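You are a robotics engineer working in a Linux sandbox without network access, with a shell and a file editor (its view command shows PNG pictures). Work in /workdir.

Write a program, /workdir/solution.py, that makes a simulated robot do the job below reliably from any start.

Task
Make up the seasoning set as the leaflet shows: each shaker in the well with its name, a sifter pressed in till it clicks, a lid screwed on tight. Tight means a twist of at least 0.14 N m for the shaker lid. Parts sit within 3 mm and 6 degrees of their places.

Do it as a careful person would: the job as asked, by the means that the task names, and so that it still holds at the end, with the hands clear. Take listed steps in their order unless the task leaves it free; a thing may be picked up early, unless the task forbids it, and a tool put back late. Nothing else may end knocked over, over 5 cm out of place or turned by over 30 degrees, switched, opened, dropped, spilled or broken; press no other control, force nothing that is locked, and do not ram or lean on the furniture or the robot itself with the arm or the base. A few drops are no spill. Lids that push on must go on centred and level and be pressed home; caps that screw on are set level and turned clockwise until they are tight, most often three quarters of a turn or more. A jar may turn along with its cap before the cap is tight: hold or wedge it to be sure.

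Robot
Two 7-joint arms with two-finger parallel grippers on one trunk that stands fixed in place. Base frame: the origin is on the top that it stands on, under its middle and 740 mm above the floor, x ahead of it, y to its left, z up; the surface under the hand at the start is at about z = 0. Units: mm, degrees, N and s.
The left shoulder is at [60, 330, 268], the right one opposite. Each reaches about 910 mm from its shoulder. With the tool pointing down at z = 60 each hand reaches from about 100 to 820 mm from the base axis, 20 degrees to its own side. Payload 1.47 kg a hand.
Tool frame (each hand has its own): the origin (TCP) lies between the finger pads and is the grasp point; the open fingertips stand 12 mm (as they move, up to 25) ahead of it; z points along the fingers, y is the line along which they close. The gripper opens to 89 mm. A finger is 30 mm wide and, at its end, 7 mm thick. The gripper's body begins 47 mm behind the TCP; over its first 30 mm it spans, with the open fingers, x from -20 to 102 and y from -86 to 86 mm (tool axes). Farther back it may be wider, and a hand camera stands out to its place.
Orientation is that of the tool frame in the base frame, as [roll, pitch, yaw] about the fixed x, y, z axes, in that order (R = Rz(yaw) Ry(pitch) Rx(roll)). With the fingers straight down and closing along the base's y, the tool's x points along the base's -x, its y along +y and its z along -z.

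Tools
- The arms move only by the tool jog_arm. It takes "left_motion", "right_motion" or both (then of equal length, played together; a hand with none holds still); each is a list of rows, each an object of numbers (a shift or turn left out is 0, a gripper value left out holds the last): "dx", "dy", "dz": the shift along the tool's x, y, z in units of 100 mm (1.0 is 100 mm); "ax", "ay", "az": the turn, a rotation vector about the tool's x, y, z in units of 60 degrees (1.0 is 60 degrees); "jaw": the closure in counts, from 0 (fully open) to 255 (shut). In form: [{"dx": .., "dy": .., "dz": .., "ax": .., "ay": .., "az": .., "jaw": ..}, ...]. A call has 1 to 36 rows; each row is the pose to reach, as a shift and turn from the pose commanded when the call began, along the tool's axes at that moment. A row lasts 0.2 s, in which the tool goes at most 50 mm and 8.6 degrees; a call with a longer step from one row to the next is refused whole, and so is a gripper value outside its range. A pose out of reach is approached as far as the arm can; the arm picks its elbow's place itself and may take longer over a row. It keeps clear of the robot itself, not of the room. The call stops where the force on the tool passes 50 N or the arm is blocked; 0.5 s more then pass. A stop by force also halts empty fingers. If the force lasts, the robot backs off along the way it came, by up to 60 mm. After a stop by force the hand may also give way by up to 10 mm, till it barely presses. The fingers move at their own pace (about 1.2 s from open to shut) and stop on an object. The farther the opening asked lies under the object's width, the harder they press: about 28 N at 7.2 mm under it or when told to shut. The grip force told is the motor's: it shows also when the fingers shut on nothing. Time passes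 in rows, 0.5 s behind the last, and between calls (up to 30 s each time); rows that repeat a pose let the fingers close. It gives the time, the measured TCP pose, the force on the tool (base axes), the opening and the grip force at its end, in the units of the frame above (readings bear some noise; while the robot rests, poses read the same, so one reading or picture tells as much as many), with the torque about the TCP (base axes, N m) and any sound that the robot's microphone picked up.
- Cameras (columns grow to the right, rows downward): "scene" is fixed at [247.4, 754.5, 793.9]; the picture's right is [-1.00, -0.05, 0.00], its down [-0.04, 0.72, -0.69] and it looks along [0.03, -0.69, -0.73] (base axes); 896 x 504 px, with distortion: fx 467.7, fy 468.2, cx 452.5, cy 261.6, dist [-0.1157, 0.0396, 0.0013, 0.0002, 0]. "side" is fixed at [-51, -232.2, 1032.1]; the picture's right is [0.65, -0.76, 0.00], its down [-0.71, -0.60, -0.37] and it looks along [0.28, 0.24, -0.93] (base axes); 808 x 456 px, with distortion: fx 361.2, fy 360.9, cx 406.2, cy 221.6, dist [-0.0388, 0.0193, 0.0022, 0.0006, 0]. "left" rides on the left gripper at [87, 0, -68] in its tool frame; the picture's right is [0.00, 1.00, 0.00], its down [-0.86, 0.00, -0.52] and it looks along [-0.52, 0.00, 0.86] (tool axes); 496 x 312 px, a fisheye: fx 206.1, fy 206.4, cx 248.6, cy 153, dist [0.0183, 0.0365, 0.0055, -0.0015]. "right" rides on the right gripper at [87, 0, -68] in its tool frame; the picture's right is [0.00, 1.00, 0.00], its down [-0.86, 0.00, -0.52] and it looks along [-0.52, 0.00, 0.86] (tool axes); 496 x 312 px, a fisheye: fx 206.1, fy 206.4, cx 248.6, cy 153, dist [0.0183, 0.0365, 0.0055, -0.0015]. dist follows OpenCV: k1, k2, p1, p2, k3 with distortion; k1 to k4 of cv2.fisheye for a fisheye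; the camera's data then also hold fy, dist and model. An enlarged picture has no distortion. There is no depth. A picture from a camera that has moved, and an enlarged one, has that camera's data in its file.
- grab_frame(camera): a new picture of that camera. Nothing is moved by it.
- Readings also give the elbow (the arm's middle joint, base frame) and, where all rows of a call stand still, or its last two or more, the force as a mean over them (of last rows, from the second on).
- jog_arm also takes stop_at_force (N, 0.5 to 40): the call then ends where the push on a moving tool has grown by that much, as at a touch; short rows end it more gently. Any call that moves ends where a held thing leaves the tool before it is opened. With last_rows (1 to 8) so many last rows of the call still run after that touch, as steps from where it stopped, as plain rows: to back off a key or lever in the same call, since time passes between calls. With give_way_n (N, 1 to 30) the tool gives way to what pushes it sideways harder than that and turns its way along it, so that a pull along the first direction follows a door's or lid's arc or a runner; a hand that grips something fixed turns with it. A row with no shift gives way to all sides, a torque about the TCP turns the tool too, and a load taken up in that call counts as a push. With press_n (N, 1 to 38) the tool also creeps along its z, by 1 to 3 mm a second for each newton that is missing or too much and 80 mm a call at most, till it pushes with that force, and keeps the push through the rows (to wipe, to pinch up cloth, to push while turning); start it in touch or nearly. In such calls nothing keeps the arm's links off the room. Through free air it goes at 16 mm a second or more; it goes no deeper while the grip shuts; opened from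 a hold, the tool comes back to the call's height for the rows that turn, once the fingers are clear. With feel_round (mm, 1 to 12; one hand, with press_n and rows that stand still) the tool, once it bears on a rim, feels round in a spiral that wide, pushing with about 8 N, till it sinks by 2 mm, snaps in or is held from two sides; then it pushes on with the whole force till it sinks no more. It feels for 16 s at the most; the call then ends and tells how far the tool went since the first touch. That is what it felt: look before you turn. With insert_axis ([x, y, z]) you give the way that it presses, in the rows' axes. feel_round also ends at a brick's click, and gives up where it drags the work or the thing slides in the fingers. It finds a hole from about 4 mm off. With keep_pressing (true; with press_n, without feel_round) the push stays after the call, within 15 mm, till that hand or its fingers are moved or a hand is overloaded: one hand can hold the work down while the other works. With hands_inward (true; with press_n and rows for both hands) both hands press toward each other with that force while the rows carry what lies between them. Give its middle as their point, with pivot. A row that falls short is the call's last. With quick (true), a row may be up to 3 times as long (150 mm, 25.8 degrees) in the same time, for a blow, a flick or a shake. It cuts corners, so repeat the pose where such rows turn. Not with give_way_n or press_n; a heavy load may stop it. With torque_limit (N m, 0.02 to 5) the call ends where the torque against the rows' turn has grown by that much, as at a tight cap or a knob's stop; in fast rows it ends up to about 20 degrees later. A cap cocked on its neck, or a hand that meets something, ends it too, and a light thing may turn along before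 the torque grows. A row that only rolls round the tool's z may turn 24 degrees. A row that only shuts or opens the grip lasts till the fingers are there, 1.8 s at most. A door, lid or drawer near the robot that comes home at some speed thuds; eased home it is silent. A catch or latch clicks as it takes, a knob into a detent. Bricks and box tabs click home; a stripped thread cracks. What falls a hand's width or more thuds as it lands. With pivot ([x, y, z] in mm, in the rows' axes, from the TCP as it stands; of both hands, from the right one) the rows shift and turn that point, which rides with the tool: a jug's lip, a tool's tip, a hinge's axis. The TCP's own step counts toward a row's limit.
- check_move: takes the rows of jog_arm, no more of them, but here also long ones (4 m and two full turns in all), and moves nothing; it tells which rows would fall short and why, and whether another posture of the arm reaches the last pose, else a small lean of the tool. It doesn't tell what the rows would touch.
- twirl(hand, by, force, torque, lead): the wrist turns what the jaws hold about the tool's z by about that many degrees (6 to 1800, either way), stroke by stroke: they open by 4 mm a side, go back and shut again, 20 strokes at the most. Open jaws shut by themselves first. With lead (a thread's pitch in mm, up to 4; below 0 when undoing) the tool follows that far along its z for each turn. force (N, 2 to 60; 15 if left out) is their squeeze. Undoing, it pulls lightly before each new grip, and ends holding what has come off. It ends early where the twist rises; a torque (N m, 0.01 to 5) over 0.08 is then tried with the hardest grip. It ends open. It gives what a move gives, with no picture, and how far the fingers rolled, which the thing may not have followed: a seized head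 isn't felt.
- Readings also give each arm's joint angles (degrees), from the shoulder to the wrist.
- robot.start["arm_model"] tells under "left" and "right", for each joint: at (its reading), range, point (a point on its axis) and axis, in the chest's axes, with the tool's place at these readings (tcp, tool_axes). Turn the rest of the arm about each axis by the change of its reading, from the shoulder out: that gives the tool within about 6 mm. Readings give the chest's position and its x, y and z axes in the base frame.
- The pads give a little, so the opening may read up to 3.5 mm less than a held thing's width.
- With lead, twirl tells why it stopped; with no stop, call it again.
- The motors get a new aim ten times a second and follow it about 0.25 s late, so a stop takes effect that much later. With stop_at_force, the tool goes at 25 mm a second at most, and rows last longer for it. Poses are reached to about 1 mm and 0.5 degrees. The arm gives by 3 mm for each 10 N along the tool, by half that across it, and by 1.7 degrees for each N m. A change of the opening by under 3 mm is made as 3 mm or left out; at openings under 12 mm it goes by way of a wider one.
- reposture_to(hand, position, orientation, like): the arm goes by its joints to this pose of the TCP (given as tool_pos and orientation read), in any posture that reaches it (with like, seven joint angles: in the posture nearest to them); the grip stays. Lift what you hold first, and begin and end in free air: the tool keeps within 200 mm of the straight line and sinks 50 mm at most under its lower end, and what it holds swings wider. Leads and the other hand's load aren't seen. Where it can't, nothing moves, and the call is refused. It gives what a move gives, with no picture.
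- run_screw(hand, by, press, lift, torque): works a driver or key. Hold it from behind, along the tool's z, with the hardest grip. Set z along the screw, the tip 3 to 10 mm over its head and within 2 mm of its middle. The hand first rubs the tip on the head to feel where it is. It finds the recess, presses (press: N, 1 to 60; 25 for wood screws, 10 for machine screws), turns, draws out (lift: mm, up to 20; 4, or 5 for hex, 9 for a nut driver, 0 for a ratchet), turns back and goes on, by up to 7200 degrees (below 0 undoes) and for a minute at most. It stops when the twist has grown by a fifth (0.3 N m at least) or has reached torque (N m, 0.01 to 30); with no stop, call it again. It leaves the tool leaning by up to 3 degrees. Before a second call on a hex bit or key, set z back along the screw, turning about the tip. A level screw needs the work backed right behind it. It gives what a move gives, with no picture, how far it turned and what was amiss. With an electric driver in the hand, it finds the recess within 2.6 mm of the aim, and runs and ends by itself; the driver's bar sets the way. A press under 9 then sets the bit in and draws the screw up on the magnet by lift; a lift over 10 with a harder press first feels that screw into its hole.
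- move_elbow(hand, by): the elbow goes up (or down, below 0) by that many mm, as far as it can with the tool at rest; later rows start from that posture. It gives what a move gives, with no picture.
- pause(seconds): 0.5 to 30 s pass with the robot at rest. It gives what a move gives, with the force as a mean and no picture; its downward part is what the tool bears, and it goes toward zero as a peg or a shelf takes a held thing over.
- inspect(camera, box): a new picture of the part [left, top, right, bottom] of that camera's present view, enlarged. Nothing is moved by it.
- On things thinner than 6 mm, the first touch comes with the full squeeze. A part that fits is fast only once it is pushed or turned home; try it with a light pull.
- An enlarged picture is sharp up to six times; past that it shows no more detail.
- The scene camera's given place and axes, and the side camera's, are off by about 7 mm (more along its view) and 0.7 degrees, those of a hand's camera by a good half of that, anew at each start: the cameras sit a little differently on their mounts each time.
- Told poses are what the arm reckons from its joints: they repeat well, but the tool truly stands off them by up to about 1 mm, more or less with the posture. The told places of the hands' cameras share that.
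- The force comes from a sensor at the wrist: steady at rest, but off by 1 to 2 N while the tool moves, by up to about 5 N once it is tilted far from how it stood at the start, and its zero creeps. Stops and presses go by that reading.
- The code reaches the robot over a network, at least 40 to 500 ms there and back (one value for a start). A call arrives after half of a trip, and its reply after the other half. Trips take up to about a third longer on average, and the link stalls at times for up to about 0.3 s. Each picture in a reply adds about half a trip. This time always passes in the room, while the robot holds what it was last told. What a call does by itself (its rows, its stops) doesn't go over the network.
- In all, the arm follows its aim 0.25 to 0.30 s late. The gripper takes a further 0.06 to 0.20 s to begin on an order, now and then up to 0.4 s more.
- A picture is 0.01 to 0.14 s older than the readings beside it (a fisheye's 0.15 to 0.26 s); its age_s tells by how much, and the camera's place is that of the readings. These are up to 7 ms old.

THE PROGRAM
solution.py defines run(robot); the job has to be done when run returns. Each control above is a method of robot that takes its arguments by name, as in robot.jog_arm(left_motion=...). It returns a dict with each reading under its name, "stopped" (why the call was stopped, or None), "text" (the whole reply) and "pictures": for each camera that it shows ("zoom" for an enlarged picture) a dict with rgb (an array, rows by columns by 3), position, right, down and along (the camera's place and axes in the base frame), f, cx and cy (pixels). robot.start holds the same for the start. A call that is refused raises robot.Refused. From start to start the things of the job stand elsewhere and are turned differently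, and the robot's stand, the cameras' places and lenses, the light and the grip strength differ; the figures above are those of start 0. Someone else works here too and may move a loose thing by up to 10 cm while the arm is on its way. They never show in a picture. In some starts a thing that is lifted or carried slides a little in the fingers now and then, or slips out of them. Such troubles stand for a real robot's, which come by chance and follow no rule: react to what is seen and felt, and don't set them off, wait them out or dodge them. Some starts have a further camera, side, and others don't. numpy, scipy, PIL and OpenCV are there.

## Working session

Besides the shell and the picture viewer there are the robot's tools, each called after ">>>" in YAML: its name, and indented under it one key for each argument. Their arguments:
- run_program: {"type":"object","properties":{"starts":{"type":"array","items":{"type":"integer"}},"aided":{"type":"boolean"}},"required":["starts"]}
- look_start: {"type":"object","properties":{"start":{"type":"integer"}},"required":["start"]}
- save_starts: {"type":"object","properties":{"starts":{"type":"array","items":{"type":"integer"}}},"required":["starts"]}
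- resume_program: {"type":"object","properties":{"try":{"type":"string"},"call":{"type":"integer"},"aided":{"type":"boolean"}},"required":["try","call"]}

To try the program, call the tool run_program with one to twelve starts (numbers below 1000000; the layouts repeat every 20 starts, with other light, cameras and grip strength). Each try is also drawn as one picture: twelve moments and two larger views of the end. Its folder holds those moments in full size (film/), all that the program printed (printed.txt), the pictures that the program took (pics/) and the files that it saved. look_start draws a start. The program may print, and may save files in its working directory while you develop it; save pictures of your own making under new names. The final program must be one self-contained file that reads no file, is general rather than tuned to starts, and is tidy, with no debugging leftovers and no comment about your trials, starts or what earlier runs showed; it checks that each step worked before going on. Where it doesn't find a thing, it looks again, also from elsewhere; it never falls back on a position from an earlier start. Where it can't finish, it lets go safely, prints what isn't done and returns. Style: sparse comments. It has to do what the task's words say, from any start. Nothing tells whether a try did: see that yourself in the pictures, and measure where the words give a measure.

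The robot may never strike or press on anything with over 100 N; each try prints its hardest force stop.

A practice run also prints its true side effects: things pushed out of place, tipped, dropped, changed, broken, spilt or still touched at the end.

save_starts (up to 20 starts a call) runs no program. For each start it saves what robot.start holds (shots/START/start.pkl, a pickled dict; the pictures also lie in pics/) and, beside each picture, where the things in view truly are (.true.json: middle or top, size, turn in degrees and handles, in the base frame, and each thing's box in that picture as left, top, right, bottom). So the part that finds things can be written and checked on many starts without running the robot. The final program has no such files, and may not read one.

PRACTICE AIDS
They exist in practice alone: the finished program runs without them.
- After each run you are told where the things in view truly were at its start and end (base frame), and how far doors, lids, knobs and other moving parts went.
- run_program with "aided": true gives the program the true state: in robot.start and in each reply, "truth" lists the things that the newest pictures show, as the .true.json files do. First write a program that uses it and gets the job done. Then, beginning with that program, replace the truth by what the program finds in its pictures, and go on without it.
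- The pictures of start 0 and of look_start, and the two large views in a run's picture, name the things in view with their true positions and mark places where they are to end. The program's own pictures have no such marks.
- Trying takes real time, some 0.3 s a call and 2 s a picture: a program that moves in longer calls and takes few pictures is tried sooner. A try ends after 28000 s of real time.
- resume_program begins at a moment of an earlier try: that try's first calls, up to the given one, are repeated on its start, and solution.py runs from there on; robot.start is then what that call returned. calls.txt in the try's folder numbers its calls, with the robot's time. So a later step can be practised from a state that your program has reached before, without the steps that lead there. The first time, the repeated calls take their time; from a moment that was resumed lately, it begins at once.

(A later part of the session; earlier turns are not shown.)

```bash
cd /workdir/runs; for r in 038_start421 038_start431; do echo == $r; grep -n -v -E "felt down|gauge_|release at" $r/dbg.txt | cut -c1-210 | awk 'NR>22' | head -90; done
```

```text
== 038_start421
26:#163 t233 cpu0.0 take: left p [276.2 480.6  68. ] head -86 slant 0 w 41.9 seen m0.93 load [-0.4  0.  21.8] lean [0. 0.]
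30:#177 t253 cpu0.0 done: paprika shaker
31:#185 t264 cpu0.8 examine: left pepper [277.7 359.2  46.4] tilt 0.0 yaw 16.3 s0.00 m0.86 | truth pepper shaker d=[0.7 0.2 0.4] tilt 0 yaw 16.0
32:#193 t277 cpu0.0 take: left p [277.  358.7  68.2] head 16 slant 0 w 41.9 seen m0.88 load [ 0.4 -0.  21.8] lean [0. 0.]
36:#208 t298 cpu0.0 done: pepper shaker
37:#219 t312 cpu1.0 examine: left basil [396.9 396.3  21.9] tilt 90.1 yaw -110.4 s1.01 m0.79 | truth basil shaker d=[-0.1  0.3  0.9] tilt 90 yaw -76.0
38:#228 t325 cpu0.0 take: left p [399.1 397.1  33.1] head 14 slant 10 w 41.9 seen m0.67 load [-0.   0.  11.4] lean [ 0. 80.]
39:#235 t336 cpu0.2 put_down: basil [410.2 465.   21. ] tilt 90.0 yaw 180.0 s0.00 m0.00 slant 10
40:#241 t343 cpu0.9 examine: left basil [409.9 465.   21.9] tilt 90.1 yaw -132.2 s0.97 m0.78 | truth basil shaker d=[-0.1  0.   0.9] tilt 90 yaw -90.0
41:#251 t360 cpu0.0 take: left p [414.1 465.2  33. ] head 0 slant 20 w 41.9 seen m0.68 load [ 0.  -0.  11.6] lean [ 0. 70.]
42:#261 t376 cpu0.5 put_down: basil [410.  465.4  36. ] tilt 0.0 yaw -90.0 s0.00 m0.00 slant 68
43:#271 t388 cpu0.7 examine: left basil [411.  464.5  36.4] tilt 0.0 yaw 0.1 s0.00 m0.90 | truth basil shaker d=[-0.   0.5  0.4] tilt 0 yaw -180.0
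44:#280 t405 cpu0.0 take: left p [411.5 463.9  58.1] head 90 slant 0 w 41.9 seen m0.90 load [ 0.3 -0.  21.8] lean [0. 0.]
48:#299 t433 cpu0.0 done: basil shaker
49:#307 t448 cpu1.2 examine: left sifter [ 300.1 -102.8   16.6] tilt 0.0 yaw 25.2 s0.00 m0.90 | truth sifter d=[1.1 1.2 0.6] tilt 0 yaw 85.0
50:#314 t460 cpu0.0 take: left p [ 299.8 -103.2   40.8] head 25 slant 0 w 33.7 seen m0.91 load [ 0.6  0.  24. ] lean [0. 0.]
53:DROP #326 sifter garlic off [ 1.  -4.2] high 12 -> (array([-2.2, -4.2, 86. ]), 33)
54:the sifter has slipped out of the fingers
55:#334 t487 cpu1.4 examine: left sifter [286.5 261.6  87.4] tilt 32.5 yaw 75.6 s1.27 m0.88 | truth sifter d=[0.5 0.6 1.4] tilt 33 yaw -104.0
56:#343 t503 cpu0.0 take: left p [291.  272.3 111.2] head 74 slant 3 w 33.7 seen m0.87 load [-10.1  -0.   24.1] lean [ 0. 30.]
57:#351 t520 cpu0.5 put_down: sifter [395.3 449.4   5.5] tilt 0.0 yaw -90.0 s0.00 m0.00 slant 30
58:#365 t540 cpu1.4 examine: left sifter [204.2 -92.1  16.3] tilt 0.0 yaw 30.0 s0.00 m0.85 | truth sifter d=[1.2 0.9 0.3] tilt 0 yaw 90.0
59:#372 t552 cpu0.0 take: left p [204.4 -92.1  41. ] head 15 slant 0 w 32.3 seen m0.90 load [-0.4  0.  24.4] lean [0. 0.]
62:   !! _ins/insert/glide/call/rest pause the sifter has slipped out of the fingers
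63:   !! _ins/insert/glide jog_arm the sifter has slipped out of the fingers
64:the sifter has slipped out of the fingers
65:the sifter is not where it was thought to be
66:#397 t588 cpu3.5 seek: sifter swept False
67:  lid [226.5 155.2  58.5] tilt 82.7 yaw 170.8 s0.75 m0.81 | truth shaker lid d=[-150.5  210.2   42.5] tilt 20 yaw 34.0
68:  lid [229.5 114.1  52.5] tilt 129.5 yaw -176.8 s0.55 m0.35 | truth shaker lid d=[-147.5  169.1   36.5] tilt 20 yaw 34.0
69:  lid [329.3 268.1  59.8] tilt 47.8 yaw -103.6 s0.54 m0.35 | truth shaker lid d=[-47.7 323.1  43.8] tilt 20 yaw 34.0
70:the lid is not where it was thought to be
71:the lid is not where it was thought to be
72:the lid is not where it was thought to be
73:#469 t678 cpu27.4 seek: sifter swept True
74:  sifter [434.2 475.    5.8] tilt 178.5 yaw 166.4 s1.08 m0.63 | truth sifter d=[ 0.2  1.  -0.2] tilt 180 yaw 166.0
75:  seat [287.1 265.5  82.5] tilt 0.0 yaw -97.1 s0.00 m0.00 | truth sifter d=[-108.9 -183.5   76.5] tilt 0 yaw 90.0
76:  seat [277.9 191.   82.5] tilt 0.0 yaw -97.1 s0.00 m0.00 | truth sifter d=[-118.1 -258.    76.5] tilt 0 yaw 90.0
77:  seat [268.7 116.6  82.5] tilt 0.0 yaw -97.1 s0.00 m0.00 | truth sifter d=[ -6.3 281.6  66.5] tilt 0 yaw 90.0
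78:  seat [259.4  42.2  82.5] tilt 0.0 yaw -97.1 s0.00 m0.00 | truth sifter d=[-15.6 207.2  66.5] tilt 0 yaw 90.0
79:#480 t719 cpu1.5 examine: left sifter [434.4 474.3   6.3] tilt 180.0 yaw 46.4 s0.00 m0.89 | truth sifter d=[0.4 0.3 0.3] tilt 180 yaw 166.0
80:#490 t739 cpu0.0 take: left p [437.4 488.7  31.9] head -104 slant 60 w 25.1 seen m0.89 load [-15.5   0.   24.5] lean [  -0. -120.]
81:#498 t755 cpu0.6 put_down: sifter [305.1 480.   15.8] tilt 0.0 yaw 90.0 s0.00 m0.00 slant 40
82:#507 t768 cpu1.2 examine: left sifter [396.4 449.6   6. ] tilt 0.0 yaw -90.3 s0.00 m0.91 | truth sifter d=[0.4 0.6 0. ] tilt 0 yaw 90.0
83:#516 t786 cpu0.0 take: left p [396.4 450.5  31. ] head -120 slant 0 w 33.7 seen m0.91 load [ 0.3 -0.  24.7] lean [0. 0.]
87:   #539 _ins/insert/press_sifter jog_arm [289.  264.6 109.9] w 0.0  ['heard: snap']
88:#539 t814 cpu0.0 done: garlic sifter
89:#550 t832 cpu1.2 examine: left sifter [314.5 492.6  16. ] tilt 0.0 yaw 28.8 s0.00 m0.89 | truth sifter d=[ 0.5 -0.4  0. ] tilt 0 yaw -31.0
90:the fingers did not get round the sifter
91:the sifter is not where it was thought to be
92:#572 t865 cpu4.7 seek: sifter swept False
93:  sifter [284.7 420.4  15.6] tilt 2.0 yaw 29.9 s1.16 m0.78 | truth sifter d=[ 0.7  0.4 -0.4] tilt 0 yaw -30.0
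94:  lid [306.4 331.5  22.4] tilt 88.7 yaw 18.7 s0.76 m0.66 | truth shaker lid d=[-70.6 386.5   6.4] tilt 20 yaw 34.0
95:  lid [359.7 648.6  26.7] tilt 109.5 yaw 178.7 s0.49 m0.48 | truth shaker lid d=[-17.3 703.6  10.7] tilt 20 yaw 34.0
96:#579 t878 cpu1.5 examine: left sifter [284.6 420.1  16.4] tilt 0.0 yaw 30.2 s0.00 m0.95 | truth sifter d=[0.6 0.1 0.4] tilt 0 yaw -30.0
97:#587 t892 cpu0.0 take: left p [284.8 420.2  40.8] head 150 slant 0 w 33.7 seen m0.91 load [-0.3  0.  24.2] lean [0. 0.]
100:DROP #604 sifter paprika off [ 2.7 -0. ] high 12 -> (array([-1.3, -0.6, 82. ]), 0)
101:the sifter has slipped out of the fingers
102:#612 t927 cpu0.3 examine: left sifter [277.8 190.5  82.8] tilt 0.0 yaw -68.4 s0.00 m0.88 | truth sifter d=[0.8 0.5 0.8] tilt 0 yaw -8.0
103:there is no pose for it
104:#627 t953 cpu1.2 examine: left sifter [ 276.3 -163.8   16.2] tilt 0.0 yaw 90.0 s0.00 m0.88 | truth sifter d=[1.3 1.2 0.2] tilt 0 yaw 90.0
105:#634 t965 cpu0.0 take: left p [ 276.6 -164.4   40.7] head 150 slant 0 w 33.7 seen m0.91 load [ 0.6  0.  24.3] lean [0. 0.]
106:   !! _ins/insert/go/travel/swing/call/rest pause the sifter has slipped out of the fingers
107:   !! _ins/insert/go/travel/swing reposture_to the sifter has slipped out of the fingers
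108:the sifter has slipped out of the fingers
109:#646 t984 cpu2.9 seek: sifter swept False
110:  sifter [ 290.8 -132.4   14.9] tilt 1.0 yaw 62.6 s1.13 m0.72 | truth sifter d=[ 0.8  0.6 -1.1] tilt 0 yaw 63.0
111:  lid [ 471.4 -191.6   20.2] tilt 96.5 yaw -105.1 s0.53 m0.51 | truth shaker lid d=[99.4  0.4  0.2] tilt 0 yaw 44.0
112:#655 t999 cpu1.5 examine: left sifter [ 291.  -132.5   16.1] tilt 0.0 yaw 2.6 s0.00 m0.89 | truth sifter d=[1.  0.5 0.1] tilt 0 yaw 63.0
113:#664 t1014 cpu0.0 take: left p [ 291.  -133.1   40.8] head 2 slant 0 w 33.7 seen m0.90 load [ 0.  -0.  24.4] lean [0. 0.]
115:the place for the paprika sifter was not where it had been
119:the sifter has slipped out of the fingers
120:#696 t1058 cpu3.8 seek: sifter swept False
121:  sifter [226.1  94.5  36.1] tilt 1.3 yaw 49.9 s1.13 m0.74 | truth sifter d=[1.1 1.5 0.1] tilt 0 yaw -70.0
122:#705 t1076 cpu1.3 examine: left sifter [225.9  94.4  36.6] tilt 0.0 yaw 49.9 s0.00 m0.90 | truth sifter d=[0.9 1.4 0.6] tilt 0 yaw -70.0
123:#715 t1096 cpu0.0 take: left p [218.6  95.3  61.5] head 170 slant 0 w 33.7 seen m0.90 load [-7.3  0.  24.8] lean [0. 0.]
124:#725 t1112 cpu0.7 put_down: sifter [215.2 -90.1  15.5] tilt 0.0 yaw 150.0 s0.00 m0.00 slant 0
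125:#740 t1136 cpu1.2 examine: right sifter [213.9 -92.1  16.5] tilt 0.0 yaw 29.9 s0.00 m0.90 | truth sifter d=[-1.1 -1.1  0.5] tilt 0 yaw 30.0
126:#747 t1149 cpu0.0 take: right p [213.4 -92.3  40.6] head 135 slant 0 w 32.3 seen m0.91 load [-0.  0. 24.] lean [0. 0.]
130:the sifter has slipped out of the fingers
131:#771 t1181 cpu5.0 seek: sifter swept False
132:  sifter [356.  134.    5.7] tilt 178.4 yaw 170.3 s1.27 m0.79 | truth sifter d=[ 1.   1.  -0.3] tilt 180 yaw 170.0
133:  lid [315.2 218.1  59.3] tilt 55.7 yaw -38.7 s0.47 m0.33 | truth shaker lid d=[-61.8 273.1  43.3] tilt 20 yaw 34.0
134:  lid [328.3 282.6  53.3] tilt 127.8 yaw -104.7 s0.34 m0.31 | truth shaker lid d=[-48.7 337.6  37.3] tilt 20 yaw 34.0
135:#777 t1193 cpu1.4 examine: left sifter [355.9 133.5   6.4] tilt 180.0 yaw 110.0 s0.00 m0.89 | truth sifter d=[0.9 0.5 0.4] tilt 180 yaw 170.0
136:#787 t1211 cpu0.0 take: left p [357.8 117.8  31.5] head 95 slant 60 w 25.1 seen m0.89 load [-14.7  -0.   25. ] lean [  -0. -120.]
137:   !! put_down/go/travel/swing/call/rest pause the sifter has slipped out of the fingers
138:   !! put_down/go/travel/swing reposture_to the sifter has slipped out of the fingers
139:the sifter has slipped out of the fingers
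140:#800 t1231 cpu4.8 seek: sifter swept False
== 038_start431
26:#161 t208 cpu0.0 take: left p [354.3 449.8  67.9] head 29 slant 0 w 42.0 seen m0.82 load [-0.3 -0.  22.1] lean [0. 0.]
30:#176 t228 cpu0.0 done: garlic shaker
31:#184 t238 cpu0.5 examine: left pepper [292.7 305.1  45.8] tilt 0.0 yaw 40.9 s0.00 m0.90 | truth pepper shaker d=[-1.3  0.1 -0.2] tilt 0 yaw 41.0
32:#191 t248 cpu0.0 take: left p [292.7 305.1  67.2] head 41 slant 0 w 42.0 seen m0.90 load [ 0.  -0.  21.4] lean [0. 0.]
36:#204 t267 cpu0.0 done: pepper shaker
37:#215 t280 cpu0.9 examine: left paprika [246.9 531.9  21.7] tilt 90.3 yaw -36.1 s1.24 m0.94 | truth paprika shaker d=[-0.1 -0.1  0.7] tilt 90 yaw -154.0
38:#224 t294 cpu0.0 take: left p [245.1 537.2  32.1] head 111 slant 30 w 42.0 seen m0.70 load [ 0.9 -0.  11.7] lean [ 0. 60.]
39:#232 t309 cpu0.6 put_down: paprika [260.1 555.4  36. ] tilt 0.0 yaw -60.0 s0.00 m0.00 slant 60
40:#241 t319 cpu0.5 examine: left paprika [259.4 555.2  35.7] tilt 0.0 yaw -59.7 s0.00 m0.90 | truth paprika shaker d=[-1.6  0.2 -0.3] tilt 0 yaw -60.0
41:#249 t332 cpu0.0 take: left p [259.9 555.2  57.1] head -60 slant 0 w 42.0 seen m0.91 load [ 0.   0.  21.4] lean [0. 0.]
45:#268 t356 cpu0.0 done: paprika shaker
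46:the right arm finds no way to [150. 150.  74.]
47:#295 t392 cpu1.3 examine: left sifter [ 251.9 -142.5   16.1] tilt 0.0 yaw 30.1 s0.00 m0.89 | truth sifter d=[-1.1  0.5  0.1] tilt 0 yaw 90.0
48:#302 t402 cpu0.0 take: left p [ 252.3 -142.2   40.6] head 30 slant 0 w 33.7 seen m0.90 load [-0.5  0.  24.3] lean [0. 0.]
51:DROP #315 sifter garlic off [0.7 3.1] high 11 -> (array([ 4.8, 11. , 88. ]), 0)
52:the sifter has slipped out of the fingers
53:#321 t421 cpu1.5 examine: left sifter [315.9 221.5  88. ] tilt 0.0 yaw 4.4 s0.00 m0.91 | truth sifter d=[-1.1  0.5 -0. ] tilt 0 yaw 64.0
54:#328 t431 cpu0.0 take: left p [315.8 221.6 112.5] head -100 slant 0 w 32.5 seen m0.90 load [ 0.1  0.  24.3] lean [0. 0.]
58:   #347 _ins/insert/press_sifter jog_arm [313.6 209.5 109.9] w 0.0  ['heard: snap']
59:#347 t455 cpu0.0 done: garlic sifter
60:#359 t468 cpu1.6 examine: left sifter [ 323.7 -142.2   16. ] tilt 0.0 yaw 30.1 s0.00 m0.85 | truth sifter d=[-1.3  0.8 -0. ] tilt 0 yaw 90.0
61:#366 t479 cpu0.0 take: left p [ 323.9 -142.6   39.9] head 15 slant 0 w 32.5 seen m0.89 load [ 0.  -0.  23.7] lean [0. 0.]
64:DROP #380 sifter paprika off [-2.7  2.8] high 12 -> (array([-6.2,  8.7, 88. ]), 0)
65:the sifter has slipped out of the fingers
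66:#387 t500 cpu1.8 examine: left sifter [302.7 144.4  88.2] tilt 0.0 yaw 14.2 s0.00 m0.88 | truth sifter d=[-1.3  0.4  0.2] tilt 0 yaw 74.0
67:#394 t512 cpu0.0 take: left p [303.1 144.6 112.1] head 14 slant 0 w 33.7 seen m0.89 load [ 0.1  0.  23.9] lean [0. 0.]
71:the sifter did not go in
75:   #425 _ins/insert/press_sifter jog_arm [311.5 134.2 109.7] w 0.0  ['heard: snap']
76:#425 t550 cpu0.0 done: paprika sifter
77:#440 t570 cpu1.3 examine: right sifter [ 326.  -214.    16.7] tilt 0.0 yaw 30.0 s0.00 m0.90 | truth sifter d=[1.  1.  0.7] tilt 0 yaw 90.0
78:#448 t583 cpu0.0 take: right p [ 326.  -214.1   41.2] head 135 slant 0 w 32.5 seen m0.92 load [ 0.1  0.  24.4] lean [0. 0.]
81:DROP #462 sifter basil off [ 2.  -1.7] high 10 -> (array([-1.5, -3.6, 85. ]), 23)
82:the sifter has slipped out of the fingers
83:#468 t604 cpu1.3 examine: right sifter [310.5  57.6  86.6] tilt 22.7 yaw 136.2 s1.35 m0.91 | truth sifter d=[0.5 0.6 1.6] tilt 23 yaw -44.0
84:#477 t620 cpu0.0 take: right p [311.4  59.7 111. ] head 74 slant 3 w 33.7 seen m0.92 load [-0.8 -0.  24.3] lean [ 0. 20.]
85:#485 t634 cpu0.9 put_down: sifter [169.8  14.9   5.5] tilt 0.0 yaw -0.0 s0.00 m0.00 slant 20
86:#492 t643 cpu1.1 examine: right sifter [169.9  16.4   6.4] tilt 0.0 yaw 0.3 s0.00 m0.88 | truth sifter d=[0.9 0.4 0.4] tilt 0 yaw -180.0
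87:#499 t655 cpu0.0 take: right p [170.4  17.1  31.5] head -150 slant 0 w 33.7 seen m0.91 load [ 0.5 -0.  24.9] lean [0. 0.]
91:   #516 _ins/insert/press_sifter jog_arm [311.6  61.7 110.4] w 0.0  ['heard: snap']
92:#516 t679 cpu0.0 done: basil sifter
93:#536 t706 cpu1.4 examine: left sifter [ 246.9 -253.4   15.9] tilt 0.0 yaw 25.7 s0.00 m0.88 | truth sifter d=[-1.1  0.6 -0.1] tilt 0 yaw 86.0
94:#545 t722 cpu0.0 take: left p [ 247.  -253.6   40.2] head 26 slant 0 w 33.7 seen m0.90 load [ 0.1 -0.  24.1] lean [0. 0.]
97:DROP #556 sifter pepper off [ 0.3 -3.8] high 10 -> (array([ 2.4, -3.3, 85. ]), 25)
98:the sifter has slipped out of the fingers
99:#562 t738 cpu1.5 examine: left sifter [308.4 -18.6  85.6] tilt 24.4 yaw 176.8 s1.26 m0.85 | truth sifter d=[-1.6  0.4  0.6] tilt 25 yaw 52.0
100:#569 t750 cpu0.0 take: left p [307.2 -15.4 110.5] head -80 slant 5 w 32.5 seen m0.87 load [ 1.3  0.  24.9] lean [  0. -20.]
101:#577 t764 cpu0.6 put_down: sifter [ 170.4 -105.     5.5] tilt 0.0 yaw -165.0 s0.00 m0.00 slant 20
102:#584 t771 cpu1.5 examine: left sifter [ 169.6 -104.6    6.2] tilt 0.0 yaw 15.4 s0.00 m0.89 | truth sifter d=[-1.4  0.4  0.2] tilt 0 yaw 75.0
103:#591 t783 cpu0.0 take: left p [ 169.6 -104.6   30. ] head 0 slant 0 w 32.5 seen m0.90 load [ 0.2 -0.  23.5] lean [0. 0.]
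107:   #611 _ins/insert/press_sifter jog_arm [308.2 -16.  109.7] w 0.0  ['heard: snap']
108:#611 t807 cpu0.0 done: pepper sifter
109:the lid is not where it was thought to be
110:#634 t843 cpu4.0 seek: lid swept False
111:  lid [ 338.3 -312.7   27.9] tilt 82.9 yaw -57.2 s0.84 m0.73 | truth shaker lid d=[-59.7  21.3  10.9] tilt 22 yaw -154.0
112:the lid is not where it was thought to be
113:#695 t906 cpu26.6 seek: lid swept True
114:  lid [ 375.9 -236.6   19.7] tilt 0.8 yaw 117.2 s0.71 m0.54 | truth shaker lid d=[ 0.9  0.4 -0.3] tilt 0 yaw -40.0
115:  lid [ 52.6 703.5  22.7] tilt 51.6 yaw -173.7 s0.51 m0.48 | truth shaker lid d=[-322.4  940.5    2.7] tilt 0 yaw -40.0
116:  lid [125.4 687.6  23.1] tilt 57.5 yaw -143.7 s0.45 m0.44 | truth shaker lid d=[-249.6  924.6    3.1] tilt 0 yaw -40.0
117:  seat [312.  210.1  85. ] tilt 0.0 yaw -91.0 s0.00 m0.00 | truth shaker lid d=[-63.  447.1  65. ] tilt 0 yaw -40.0
118:  seat [310.6 135.1  85. ] tilt 0.0 yaw -91.0 s0.00 m0.00 | truth shaker lid d=[-64.4 372.1  65. ] tilt 0 yaw -40.0
119:  seat [309.3  60.1  85. ] tilt 0.0 yaw -91.0 s0.00 m0.00 | truth shaker lid d=[-65.7 297.1  65. ] tilt 0 yaw -40.0
120:  seat [308.  -14.9  85. ] tilt 0.0 yaw -91.0 s0.00 m0.00 | truth shaker lid d=[-67.  222.1  65. ] tilt 0 yaw -40.0
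121:  lid [311.3 172.6  51. ] tilt 90.0 yaw -91.0 s0.00 m0.00 | truth shaker lid d=[-63.7 409.6  31. ] tilt 0 yaw -40.0
122:  lid [310.   97.6  51. ] tilt 90.0 yaw -91.0 s0.00 m0.00 | truth shaker lid d=[-65.  334.6  31. ] tilt 0 yaw -40.0
123:  lid [308.6  22.6  51. ] tilt 90.0 yaw -91.0 s0.00 m0.00 | truth shaker lid d=[-66.4 259.6  31. ] tilt 0 yaw -40.0
124:#702 t942 cpu1.2 examine: right lid [ 375.9 -236.6   20.3] tilt 0.0 yaw -3.0 s0.00 m0.94 | truth shaker lid d=[0.9 0.4 0.3] tilt 0 yaw -40.0
125:#709 t953 cpu0.0 take: right p [ 375.9 -236.8   39.5] head 72 slant 0 w 41.7 seen m0.95 load [ 0.1  0.  19.3] lean [0. 0.]
129:   #723 _ins/insert/screw_lid twirl [313.  209.6 100.1] w 62.1 the twist at the wrist rose to the torque asked for ['fingers rolled: 539.0', 'strokes: 5']
130:#723 t1009 cpu0.0 done: garlic lid
131:#736 t1031 cpu1.6 examine: right lid [ 399.4 -333.3   17.8] tilt 22.0 yaw 14.7 s1.14 m0.86 | truth shaker lid d=[1.4 0.7 0.8] tilt 22 yaw -154.0
132:#748 t1051 cpu0.0 take: right p [ 399.9 -338.8   37.8] head -104 slant 12 w 41.1 seen m0.98 load [-1.5 -0.  21. ] lean [ 0. 10.]
133:#756 t1063 cpu0.5 put_down: lid [ 395.4 -284.7   20. ] tilt 0.0 yaw -0.0 s0.00 m0.00 slant 10
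134:#762 t1073 cpu0.9 examine: right lid [ 395.7 -285.1   20.6] tilt 0.0 yaw 0.1 s0.00 m0.95 | truth shaker lid d=[0.7 0.9 0.6] tilt 0 yaw -168.0
135:#769 t1085 cpu0.0 take: right p [ 395.1 -285.4   38.4] head 75 slant 0 w 42.0 seen m0.89 load [ 0.3  0.  17.9] lean [0. 0.]
138:DROP #782 lid paprika off [-0.1 -8. ] high 19 -> (array([-17.7, -38.7,  51. ]), 90)
139:the lid has slipped out of the fingers
140:the lid is not where it was thought to be
141:#802 t1122 cpu4.0 seek: lid swept False
142:  lid [297.3 -44.1  54.9] tilt 86.6 yaw -139.1 s0.87 m0.76 | truth shaker lid d=[   1.3 -140.1    3.9] tilt 90 yaw 3.0
143:  lid [351.8 217.9  58.9] tilt 52.3 yaw -98.2 s0.51 m0.36 | truth shaker lid d=[ 38.8   7.9 -21.1] tilt 0 yaw -126.0
144:  lid [311.3 172.6  51. ] tilt 90.0 yaw -91.0 s0.00 m0.00 | truth shaker lid d=[ -1.7 -37.4 -29. ] tilt 0 yaw -126.0
145:  lid [310.   97.6  51. ] tilt 90.0 yaw -91.0 s0.00 m0.00 | truth shaker lid d=[14.   1.6  0. ] tilt 90 yaw 3.0
146:the lid is not where it was thought to be
147:the lid is not where it was thought to be
148:the lid is not where it was thought to be
149:the lid is not where it was thought to be
150:#876 t1201 cpu31.2 seek: lid swept True
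151:  lid [559.7 648.   22.4] tilt 49.8 yaw 3.8 s0.76 m0.72 | truth shaker lid d=[246.7 438.  -57.6] tilt 0 yaw -126.0
152:  lid [563.9 674.6  17.9] tilt 48.9 yaw 1.6 s0.66 m0.64 | truth shaker lid d=[250.9 464.6 -62.1] tilt 0 yaw -126.0
```

```bash
cd /workdir/runs; r=038_start431; grep -n -v -E "felt down|gauge_|release at" $r/dbg.txt | cut -c1-200 | awk 'NR>112' | grep -v "^[0-9]*:  " | head -50; echo; r=038_start421; grep -n -E "take|release|put_down|done|examine" $r/dbg.txt | cut -c1-190 | tail -32
```

```text
161:the lid is not where it was thought to be
162:the lid is not where it was thought to be
163:the lid is not where it was thought to be
164:the lid is not where it was thought to be
165:the lid is not where it was thought to be
166:#931 t1312 cpu1.5 examine: left lid [324.9  73.8  97.5] tilt 147.5 yaw 43.1 s0.73 m0.49 | truth shaker lid d=[ 28.9 -22.2  46.5] tilt 90 yaw 3.0
167:the lid has been moved
168:the lid is not where it was thought to be
169:#949 t1337 cpu6.9 seek: lid swept False
175:the lid is not where it was thought to be
176:the lid is not where it was thought to be
177:the lid is not where it was thought to be
178:the lid is not where it was thought to be
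179:the lid is not where it was thought to be
180:#1033 t1432 cpu27.7 seek: lid swept True
189:the lid is not where it was thought to be
190:the lid is not where it was thought to be
191:the lid is not where it was thought to be
192:the lid is not where it was thought to be
193:the lid is not where it was thought to be
194:the lid is not where it was thought to be
195:the lid is not where it was thought to be
196:the lid is not where it was thought to be
197:#1107 t1564 cpu1.7 examine: right lid [ 275.3 -334.9   17.2] tilt 20.2 yaw -101.4 s1.19 m0.87 | truth shaker lid d=[1.3 1.1 1.2] tilt 20 yaw 117.0
198:#1115 t1578 cpu0.0 take: right p [ 279.2 -337.3   36.7] head -129 slant 14 w 41.7 seen m0.94 load [-1.3 -0.  20.1] lean [ 0. 20.]
199:#1123 t1591 cpu0.6 put_down: lid [ 366.  -284.9   20. ] tilt 0.0 yaw -60.0 s0.00 m0.00 slant 20
200:#1130 t1604 cpu1.1 examine: right lid [ 367.  -285.7   20.6] tilt 0.0 yaw -57.8 s0.00 m0.86 | truth shaker lid d=[1.  0.3 0.6] tilt 0 yaw 162.0
201:#1138 t1618 cpu0.0 take: right p [ 367.4 -285.7   39.3] head 152 slant 0 w 41.1 seen m0.91 load [ 0.4  0.  18.8] lean [0. 0.]
206:#1151 t1675 cpu0.0 done: paprika lid
207:#1162 t1692 cpu2.4 examine: right lid [ 183.9 -320.3    9.9] tilt 0.0 yaw 29.0 s0.00 m0.87 | truth shaker lid d=[ 0.9  0.7 -0.1] tilt 0 yaw -171.0
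208:#1170 t1706 cpu0.0 take: right p [ 185.5 -320.3   32.8] head -1 slant 30 w 41.1 seen m0.82 load [ 9.9  0.  20.6] lean [  0. -30.]
209:#1178 t1720 cpu1.0 put_down: lid [ 349.8 -254.6   20. ] tilt 0.0 yaw 60.0 s0.00 m0.00 slant 30
210:#1185 t1729 cpu1.0 examine: right lid [ 350.  -254.5   20.3] tilt 0.0 yaw 64.1 s0.00 m0.86 | truth shaker lid d=[1.  0.5 0.3] tilt 0 yaw -140.0
211:#1193 t1743 cpu0.0 take: right p [ 350.7 -254.4   39.6] head 154 slant 0 w 41.7 seen m0.84 load [ 0.2 -0.  19.2] lean [0. 0.]
214:DROP #1205 lid basil off [0.1 8. ] high 19 -> (array([-31.3,  34.4,  50. ]), 90)
215:the lid has slipped out of the fingers
216:the lid is not where it was thought to be
217:#1219 t1777 cpu5.3 seek: lid swept False
223:the lid is not where it was thought to be
224:the lid is not where it was thought to be
225:#1246 t1816 cpu1.2 examine: left lid [368.5 165.3  22.1] tilt 81.5 yaw -78.1 s0.83 m0.65 | truth shaker lid d=[-4.5 -1.7  2.1] tilt 90 yaw -33.0
226:#1254 t1834 cpu0.0 take: left p [378.7 163.9  47.3] head 151 slant 25 w 20.1 seen m0.60 load [ 0.6  0.  27.9] lean [-90.   0.]
227:#1263 t1849 cpu0.9 put_down: lid [365.2 344.4  31. ] tilt 90.0 yaw -60.0 s0.00 m0.00 slant 0
228:#1313 t1894 cpu34.3 seek: lid swept True
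235:the lid is not where it was thought to be
236:the lid is not where it was thought to be
237:the lid is not where it was thought to be
238:the lid is not where it was thought to be
239:the lid is not where it was thought to be
240:the lid is not where it was thought to be

250:#1471 t2451 cpu1.4 examine: left sifter [269.4 116.1  83.1] tilt 0.0 yaw 4.5 s0.00 m0.87 | truth sifter d=[1.4 1.1 1.1] tilt 0 yaw 64.0
252:#1485 t2476 cpu2.0 examine: left sifter [269.1 116.4  82.8] tilt 0.0 yaw 4.4 s0.00 m0.93 | truth sifter d=[1.1 1.4 0.8] tilt 0 yaw 64.0
254:#1499 t2503 cpu2.0 examine: left sifter [269.2 116.2  82.4] tilt 0.0 yaw 4.5 s0.00 m0.89 | truth sifter d=[1.2 1.2 0.4] tilt 0 yaw 64.0
256:#1513 t2530 cpu1.5 examine: left sifter [269.2 116.3  82.6] tilt 0.0 yaw 4.4 s0.00 m0.85 | truth sifter d=[1.2 1.3 0.6] tilt 0 yaw 64.0
258:#1527 t2555 cpu1.4 examine: left sifter [269.3 116.5  82.8] tilt 0.0 yaw 4.4 s0.00 m0.87 | truth sifter d=[1.3 1.5 0.8] tilt 0 yaw 64.0
260:#1541 t2580 cpu1.6 examine: left sifter [269.3 116.3  82.9] tilt 0.0 yaw 4.4 s0.00 m0.86 | truth sifter d=[1.3 1.3 0.9] tilt 0 yaw 64.0
262:#1555 t2605 cpu2.0 examine: left sifter [269.3 116.2  82.8] tilt 0.0 yaw 4.4 s0.00 m0.90 | truth sifter d=[1.3 1.2 0.8] tilt 0 yaw 64.0
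264:#1569 t2630 cpu1.4 examine: left sifter [269.3 116.3  82.7] tilt 0.0 yaw 4.4 s0.00 m0.87 | truth sifter d=[1.3 1.3 0.7] tilt 0 yaw 64.0
266:#1583 t2656 cpu2.1 examine: left sifter [269.4 116.2  83.2] tilt 0.0 yaw 4.5 s0.00 m0.89 | truth sifter d=[1.4 1.2 1.2] tilt 0 yaw 64.0
268:#1595 t2676 cpu0.0 done: basil sifter
269:#1605 t2693 cpu1.2 examine: left lid [376.9 -53.9  16.3] tilt 19.9 yaw 43.9 s0.97 m0.76 | truth shaker lid d=[-0.1  1.1  0.3] tilt 20 yaw 34.0
270:#1616 t2713 cpu0.0 take: left p [382.3 -47.8  35. ] head -136 slant 20 w 41.6 seen m0.67 load [ 0.3  0.  20.1] lean [0. 0.]
275:#1629 t2772 cpu0.0 done: garlic lid
276:#1642 t2792 cpu1.2 examine: right lid [ 370.6 -192.8   20.3] tilt 0.0 yaw 96.0 s0.00 m0.84 | truth shaker lid d=[-1.4 -0.8  0.3] tilt 0 yaw 44.0
277:#1652 t2811 cpu0.0 take: right p [ 370.7 -192.2   39.1] head -114 slant 0 w 41.6 seen m0.91 load [ 0.2  0.  18.7] lean [0. 0.]
293:#1722 t2914 cpu1.4 examine: left lid [281.8 158.4  50.6] tilt 93.0 yaw -25.7 s0.72 m0.61 | truth shaker lid d=[0.8 1.4 0.6] tilt 90 yaw -4.0
302:#1764 t2987 cpu1.4 examine: left lid [281.9 158.2  51.8] tilt 90.0 yaw -4.9 s0.92 m0.85 | truth shaker lid d=[0.9 1.2 1.8] tilt 90 yaw -4.0
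304:#1775 t3002 cpu1.3 examine: left lid [282.  158.2  51.4] tilt 92.0 yaw -42.6 s0.89 m0.62 | truth shaker lid d=[1.  1.2 1.4] tilt 90 yaw -4.0
305:#1784 t3024 cpu0.0 take: left p [273.1 151.2  70.5] head 90 slant 37 w 45.2 seen m0.70 load [-6.4  0.  21.1] lean [ -0. 125.]
306:   !! put_down/go/travel/swing reposture_to reposture_to was refused: it found no way there; nothing moved
307:#1799 t3048 cpu1.4 put_down: lid [ 289.4 -105.    31. ] tilt 90.0 yaw -90.0 s0.00 m0.00 slant 35
308:#1813 t3068 cpu1.0 examine: right lid [ 302.6 -264.7   20.3] tilt 0.0 yaw -9.9 s0.00 m0.92 | truth shaker lid d=[-1.4 -0.7  0.3] tilt 0 yaw -179.0
309:#1821 t3082 cpu0.0 take: right p [ 303.  -265.    38.7] head 110 slant 0 w 41.2 seen m0.91 load [ 0.3 -0.  18.5] lean [0. 0.]
318:#1888 t3184 cpu0.5 put_down: lid [364.7  14.9  10. ] tilt 0.0 yaw -178.6 s0.00 m0.00 slant 0
319:#1895 t3195 cpu1.7 examine: right lid [362.3  13.4  10.6] tilt 0.0 yaw -7.9 s0.00 m0.83 | truth shaker lid d=[-1.7 -0.6  0.6] tilt 0 yaw 15.0
320:#1903 t3212 cpu0.0 take: right p [362.3  13.6  29.1] head -53 slant 0 w 41.6 seen m0.94 load [ 0.1  0.  18.5] lean [0. 0.]
350:#2071 t3477 cpu1.2 examine: left lid [ 208.1 -260.    20. ] tilt 0.0 yaw -18.8 s0.00 m0.83 | truth shaker lid d=[1.1 1.  0. ] tilt 0 yaw -29.0
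351:#2078 t3489 cpu0.0 take: left p [ 207.4 -260.5   39.2] head -34 slant 0 w 41.6 seen m0.92 load [ 0.2 -0.  19.2] lean [0. 0.]
363:#2115 t3536 cpu0.9 put_down: lid [364.7  14.3  10. ] tilt 0.0 yaw -44.8 s0.00 m0.00 slant 0
364:not done: the paprika lid
365:not done: the basil lid
366:not done: the pepper lid
```

```bash
cd /workdir/runs; r=038_start421; sed -n 140,366p $r/dbg.txt | cut -c1-170 | grep -v "^  [a-z]" | grep -v "no pose for it" | awk 'NR>18' | uniq | grep -v "examine: left sifter \[2[67]" | head -120
```

```text
#916 t1423 cpu5.0 seek: sifter swept False
#923 t1436 cpu1.5 examine: left sifter [350.7 200.1   6.5] tilt 0.0 yaw 55.8 s0.00 m0.90 | truth sifter d=[0.7 1.1 0.5] tilt 0 yaw -64.0
#930 t1448 cpu0.0 take: left p [350.4 199.8  30.6] head -4 slant 0 w 33.7 seen m0.90 load [ 0.3 -0.  23.9] lean [0. 0.]
#937 t1458 cpu0.2 gauge_load: load [-1.9  0.4 24.3] lean [ 0.3 -0.2] | truth sifter d=[1.3 0.5 0.4] tilt 0 yaw 113.0
the place for the basil sifter was not where it had been
#950 t1476 cpu0.2 gauge_load: load [-1.9  0.6 24.3] lean [-0.  -0.2] | truth sifter d=[1.  0.4 1.1] tilt 0 yaw 113.0
the place for the basil sifter was not where it had been
#962 t1493 cpu0.2 gauge_load: load [ 0.2 -0.1 24.2] lean [-0.1 -0.3] | truth sifter d=[0.8 0.6 1.2] tilt 0 yaw -80.0
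#963 t1493 cpu0.1 gauge_seat: pepper [259.9  41.9  80.5] head -7
DROP #968 sifter pepper off [-2.4 -1.5] high 9 -> (array([-10.9,  -7.9,  88. ]), 0)
the sifter has slipped out of the fingers
#974 t1506 cpu1.9 examine: left sifter [249.8  35.1  88.4] tilt 0.0 yaw 30.6 s0.00 m0.86 | truth sifter d=[0.8 1.1 0.4] tilt 0 yaw -89.0
#981 t1518 cpu0.0 take: left p [249.3  35.  113.1] head 31 slant 0 w 33.7 seen m0.91 load [ 0.2  0.  24.7] lean [0. 0.]
#985 t1523 cpu0.4 gauge_load: load [-0.4 -0.2 24.8] lean [0.4 0.1] | truth sifter d=[0.4 0.1 0.9] tilt 0 yaw -127.0
#986 t1523 cpu0.1 gauge_seat: pepper [260.   41.9  80.5] head -7
   felt down to [260.3  41.8  82.6] short of goal [ 0.3 -0.2  5.1] F [-0.5, 1.1, -0.7]  | truth sifter d=[0.3 0.8 0.6] tilt 0 yaw -127.0
   #1005 _ins/insert/press_sifter jog_arm [260.1  41.1 109.9] w 0.0  ['heard: snap']
#1005 t1547 cpu0.0 done: pepper sifter
   #1294 fetch/press_sifter jog_arm [280.  189.6 110. ] w 0.0  ['heard: snap']
#1294 t2125 cpu0.0 done: paprika sifter
   #1595 fetch/press_sifter jog_arm [270.3 115.1 109.7] w 0.0  ['heard: snap']
#1595 t2676 cpu0.0 done: basil sifter
#1605 t2693 cpu1.2 examine: left lid [376.9 -53.9  16.3] tilt 19.9 yaw 43.9 s0.97 m0.76 | truth shaker lid d=[-0.1  1.1  0.3] tilt 20 yaw 34.0
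#1616 t2713 cpu0.0 take: left p [382.3 -47.8  35. ] head -136 slant 20 w 41.6 seen m0.67 load [ 0.3  0.  20.1] lean [0. 0.]
#1623 t2722 cpu0.6 gauge_load: load [ 3.5 -0.2 20.9] lean [1.7 0.1] | truth shaker lid d=[0.5 0.6 0.4] tilt 2 yaw 160.0
#1624 t2722 cpu0.1 gauge_seat: garlic [287.4 264.9  80. ] head -7
   felt down to [287.4 264.8  86.3] short of goal [ 0.  -0.1  9.3] F [0.5, 1.7, -1.0]  | truth shaker lid d=[0.4 0.8 0.3] tilt 0 yaw 160.0
   #1629 _ins/insert/screw_lid twirl [287.1 266.1 103.6] w 60.7 the twist at the wrist rose to the torque asked for ['fingers rolled: 537.0', 'strokes: 5']
#1629 t2772 cpu0.0 done: garlic lid
#1642 t2792 cpu1.2 examine: right lid [ 370.6 -192.8   20.3] tilt 0.0 yaw 96.0 s0.00 m0.84 | truth shaker lid d=[-1.4 -0.8  0.3] tilt 0 yaw 44.0
#1652 t2811 cpu0.0 take: right p [ 370.7 -192.2   39.1] head -114 slant 0 w 41.6 seen m0.91 load [ 0.2  0.  18.7] lean [0. 0.]
#1658 t2821 cpu0.5 gauge_load: load [-0.6 -1.6 19.3] lean [-0.3  0.1] | truth shaker lid d=[-1.6 -0.6  0.3] tilt 0 yaw -41.0
#1659 t2821 cpu0.1 gauge_seat: paprika [276.3 188.4  80. ] head 158
DROP #1664 lid paprika off [-1.  -7.9] high 19 -> (array([  4.7, -31.4,  50. ]), 90)
the lid has slipped out of the fingers
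the lid is not where it was thought to be
#1684 t2855 cpu4.2 seek: lid swept False
the lid is not where it was thought to be
#1722 t2914 cpu1.4 examine: left lid [281.8 158.4  50.6] tilt 93.0 yaw -25.7 s0.72 m0.61 | truth shaker lid d=[0.8 1.4 0.6] tilt 90 yaw -4.0
the lid has been moved
the lid is not where it was thought to be
#1740 t2946 cpu4.7 seek: lid swept False
the lid is not where it was thought to be
#1764 t2987 cpu1.4 examine: left lid [281.9 158.2  51.8] tilt 90.0 yaw -4.9 s0.92 m0.85 | truth shaker lid d=[0.9 1.2 1.8] tilt 90 yaw -4.0
the lid has been moved
#1775 t3002 cpu1.3 examine: left lid [282.  158.2  51.4] tilt 92.0 yaw -42.6 s0.89 m0.62 | truth shaker lid d=[1.  1.2 1.4] tilt 90 yaw -4.0
#1784 t3024 cpu0.0 take: left p [273.1 151.2  70.5] head 90 slant 37 w 45.2 seen m0.70 load [-6.4  0.  21.1] lean [ -0. 125.]
   !! put_down/go/travel/swing reposture_to reposture_to was refused: it found no way there; nothing moved
#1799 t3048 cpu1.4 put_down: lid [ 289.4 -105.    31. ] tilt 90.0 yaw -90.0 s0.00 m0.00 slant 35
#1813 t3068 cpu1.0 examine: right lid [ 302.6 -264.7   20.3] tilt 0.0 yaw -9.9 s0.00 m0.92 | truth shaker lid d=[-1.4 -0.7  0.3] tilt 0 yaw -179.0
#1821 t3082 cpu0.0 take: right p [ 303.  -265.    38.7] head 110 slant 0 w 41.2 seen m0.91 load [ 0.3 -0.  18.5] lean [0. 0.]
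#1828 t3091 cpu0.5 gauge_load: load [ 1.  -1.5 18.8] lean [-0.1 -0.1] | truth shaker lid d=[-1.2 -0.9 -0. ] tilt 0 yaw -127.0
the place for the paprika lid was not where it had been
#1842 t3113 cpu0.4 gauge_load: load [ 0.7 -1.4 18.7] lean [-0.1 -0.1] | truth shaker lid d=[-1.2 -1.   0. ] tilt 0 yaw -128.0
the place for the paprika lid was not where it had been
#1857 t3136 cpu0.5 gauge_load: load [ 1.1 -1.4 18.4] lean [-0.  -0.1] | truth shaker lid d=[-2.  -0.7  0.4] tilt 0 yaw -129.0
the place for the paprika lid was not where it had been
#1872 t3158 cpu0.4 gauge_load: load [ 0.9 -1.3 18.9] lean [-0.1  0. ] | truth shaker lid d=[-1.1 -1.2  0.3] tilt 0 yaw -129.0
the place for the paprika lid was not where it had been
#1888 t3184 cpu0.5 put_down: lid [364.7  14.9  10. ] tilt 0.0 yaw -178.6 s0.00 m0.00 slant 0
#1895 t3195 cpu1.7 examine: right lid [362.3  13.4  10.6] tilt 0.0 yaw -7.9 s0.00 m0.83 | truth shaker lid d=[-1.7 -0.6  0.6] tilt 0 yaw 15.0
#1903 t3212 cpu0.0 take: right p [362.3  13.6  29.1] head -53 slant 0 w 41.6 seen m0.94 load [ 0.1  0.  18.5] lean [0. 0.]
#1909 t3222 cpu0.8 gauge_load: load [ 0.8 -1.1 21.6] lean [-0.1  0. ] | truth shaker lid d=[-1.4 -1.   0.9] tilt 0 yaw -111.0
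#1910 t3222 cpu0.1 gauge_seat: basil [267.4 108.4  80. ] head 173
DROP #1915 lid basil off [1.  7.9] high 19 -> (array([ 3.6, 27.6, 85. ]), 48)
the lid has slipped out of the fingers
the lid is not where it was thought to be
#1936 t3260 cpu4.5 seek: lid swept False
the lid is not where it was thought to be
#2018 t3369 cpu28.8 seek: lid swept True
the lid is not where it was thought to be
#2071 t3477 cpu1.2 examine: left lid [ 208.1 -260.    20. ] tilt 0.0 yaw -18.8 s0.00 m0.83 | truth shaker lid d=[1.1 1.  0. ] tilt 0 yaw -29.0
#2078 t3489 cpu0.0 take: left p [ 207.4 -260.5   39.2] head -34 slant 0 w 41.6 seen m0.92 load [ 0.2 -0.  19.2] lean [0. 0.]
   !! _ins/insert/go/travel/swing reposture_to reposture_to was refused: it found no way there; nothing moved
#2091 t3503 cpu0.5 gauge_load: load [-1.3  0.6 19.1] lean [-0.1  0. ] | truth shaker lid d=[0.6 0.6 0.6] tilt 0 yaw 178.0
#2092 t3503 cpu0.1 gauge_seat: basil [270.6 116.4  80. ] head 173
   felt down to [271.6 117.3 100.3] short of goal [ 1.   0.7 23.3] F [0.6, 4.0, 1.4]  | truth shaker lid d=[  0.6   1.3 -11.7] tilt 2 yaw -174.0
the lid did not go in
#2115 t3536 cpu0.9 put_down: lid [364.7  14.3  10. ] tilt 0.0 yaw -44.8 s0.00 m0.00 slant 0
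not done: the paprika lid
not done: the basil lid
not done: the pepper lid
```

```bash
cd /workdir/dev && cat p0_geom.py
```

```text
"""Makes up the seasoning set: shakers into their wells, sifters pressed in, lids screwed on."""
import functools
import heapq
import itertools
import re
from collections import namedtuple

import cv2
import numpy as np
from scipy.spatial.transform import Rotation

UP = np.array([0.0, 0.0, 1.0])
FLIP = np.diag([1.0, -1.0, -1.0])
SPICES = ('garlic', 'paprika', 'basil', 'pepper')

# Sizes in mm. A thing's frame has its origin in the middle and z along its axis.
SIZE = {'shaker': (42, 42, 72), 'sifter': (34, 34, 11), 'lid': (42, 42, 20), 'neck': (34, 34, 0), 'block': (304, 96, 30),
        'leaflet': (420, 4, 297), 'lid board': (220, 220, 10), 'shaker board': (190, 190, 10)}
ROUND = ('sifter', 'lid', 'post')
WELL_X, WELL_Y, WELL_WIDTH, WELL_FLOOR = (-112.5, -37.5, 37.5, 112.5), 12.0, 44.0, 10.0
BOARD_TOP = 10.0
LEAFLET_LEAN = 27.0
NECK_WIDTH, NECK_TOP = 34.0, WELL_FLOOR + 72
SIFTER_TOP = NECK_TOP + 4
LID_TOP = NECK_TOP + 8
THREAD_PITCH, LID_TORQUE = 4.0, 0.25

CAMERA_AT = np.array([87.0, 0.0, -68.0])
CAMERA_AXES = np.array([[0, 1, 0], [-0.8557, 0, -0.5175], [-0.5175, 0, 0.8557]])
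OPEN, AJAR = 89.0, 54.0
CLEARANCE = 16.0
TRIES = 4  # with one grip


class Trouble(Exception):
    """A step did not work out."""


class Cornered(Trouble):
    """An arm has no free way to a pose."""


class Shifted(Trouble):
    """A held thing is no longer held as it was."""


class Slipped(Shifted):
    """A held thing has left the fingers."""

    def __init__(self, part):
        super().__init__(f'the {part.name} has slipped out of the fingers')
        self.part = part


# ---------------------------------------------------------------- geometry

def rv(degrees):
    return Rotation.from_rotvec(degrees, degrees=True).as_matrix()


def rotvec(R):
    return Rotation.from_matrix(R).as_rotvec(degrees=True)


def ry(a):
    c, s = np.cos(a), np.sin(a)
    o = np.zeros_like(c)
    return np.stack([c, o, s, o, o + 1, o, -s, o, c], -1).reshape(np.shape(c) + (3, 3))


def rz(a):
    c, s = np.cos(a), np.sin(a)
    o = np.zeros_like(c)
    return np.stack([c, -s, o, s, c, o, o, o, o + 1], -1).reshape(np.shape(c) + (3, 3))


def yawed(degrees):
    return rz(np.radians(degrees))


def wrap(angle, period=360):
    return (angle + period / 2) % period - period / 2


def unit(v):
    return v / (np.linalg.norm(v, axis=-1, keepdims=True) + 1e-12)


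def bearing(v):
    return np.degrees(np.arctan2(v[1], v[0]))


def at_height(p, z):
    return np.array([p[0], p[1], z], float)


def lean_of(axis):
    """The rotation vector that takes the vertical to an axis."""
    across = np.cross(UP, axis)
    return unit(across) * np.degrees(np.arctan2(np.linalg.norm(across), axis[2]))


def facing(heading, pitch=0.0):
    """Fingers down, the camera's side toward heading; pitch swings the fingers to that side."""
    return yawed(heading) @ FLIP @ ry(np.radians(pitch))


def heading_and_lean(R):
    lean = lean_of(-R[:, 2])
    return bearing(rv(-lean) @ R[:, 0]), lean


def lattice(low, high, step):
    """Points on the faces of a box."""
    ticks = [np.linspace(a, b, int(np.ceil(abs(b - a) / step)) + 1) for a, b in zip(low, high)]
    points = np.stack(np.meshgrid(*ticks, indexing='ij'), -1).reshape(-1, 3)
    return points[(np.isclose(points, low) | np.isclose(points, high)).any(1)]


class Thing:
    def __init__(self, kind, p, R=np.eye(3), size=None, name=None):
        self.kind, self.name = kind, name or kind
        self.p, self.R = np.array(p, float), np.array(R, float)
        self.half = np.array(SIZE[kind] if size is None else size, float) / 2
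        self.score = self.match = 0.0

    def moved(self, p, R=None):
        return Thing(self.kind, p, self.R if R is None else R, 2 * self.half, self.name)

    def place(self, points):
        return np.asarray(points, float) @ self.R.T + self.p

    def outline(self, margin=0.0, step=14):
        """Points on the thing's surface, or a margin outside it."""
        points = lattice(-self.half - margin, self.half + margin, step)
        if self.kind in ROUND:
            points[:, :2] = unit(points[:, :2]) * np.abs(points[:, :2]).max(1, keepdims=True)
        return self.place(points)

    @property
    def tilt(self):
        return np.degrees(np.arccos(np.clip(self.R[2, 2], -1, 1)))

    @property
    def yaw(self):
        return bearing(self.R[:, 0])

    def distance(self, points):
        """Signed distance of points from the thing."""
        local = (points - self.p) @ self.R
        if self.kind in ROUND:
            return box_distance(np.stack([np.hypot(local[..., 0], local[..., 1]), local[..., 2]], -1), self.half[1:])
        return box_distance(local, self.half)

    def hides(self, points, eye):
        """Whether the thing's box lies between the eye and each point."""
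        start, way = (eye - self.p) @ self.R, (points - eye) @ self.R
        way = np.where(np.abs(way) < 1e-6, 1e-6, way)
        a, b = (-self.half - start) / way, (self.half - start) / way
        enter, leave = np.minimum(a, b).max(-1), np.maximum(a, b).min(-1)
        return (enter < leave) & (enter < 0.99) & (leave > 0)


TABLE = Thing('table', (300, 0, -50), size=(3000, 3000, 100))


def box_distance(local, half):
    out = np.abs(local) - half
    return np.linalg.norm(np.maximum(out, 0), axis=-1) + np.minimum(out.max(-1), 0)


def tip_reach(width):
    """How far the fingertips stand ahead of the TCP: the fingers swing on 55 mm links."""
    return np.sqrt(55 ** 2 - (width / 2 - 9) ** 2) - 30


def finger_boxes(width):
    y, z = width / 2, tip_reach(width)
    boxes = [((-15, y, z - 9), (15, y + 7, z)), ((-15, y, z - 42), (15, y + 13.5, z - 9)),
             ((-15, y, z - 58), (15, y + 22, z - 42)), ((-15, y, z - 90), (15, y + 43, z - 58))]
    return boxes + [((a[0], -b[1], a[2]), (b[0], -a[1], b[2])) for a, b in boxes]


HAND_BODY = np.vstack([lattice(*box, 22) for box in (
    ((-22, -52, -77), (22, 52, -47)), ((-42, -55, -150), (42, 55, -77)), ((-68, -25, -170), (-42, 25, -95)),
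    ((66, -20, -92), (104, 20, -47)), ((42, -10, -125), (66, 10, -75)), ((-48, -48, -290), (48, 48, -150)))])


@functools.lru_cache(64)
def hand_points(width):
    return np.vstack([HAND_BODY] + [lattice(*box, 8 if box[1][2] > 0 else 16) for box in finger_boxes(width)])


def gap(points, obstacles):
    """The least distance of some points from a list of things."""
    low, high = points.min(0), points.max(0)
    near = [t for t in obstacles if (np.maximum(low - t.p, t.p - high) < np.abs(t.R) @ t.half + 40).all()]
    return min([40.0] + [t.distance(points).min() for t in near])
```

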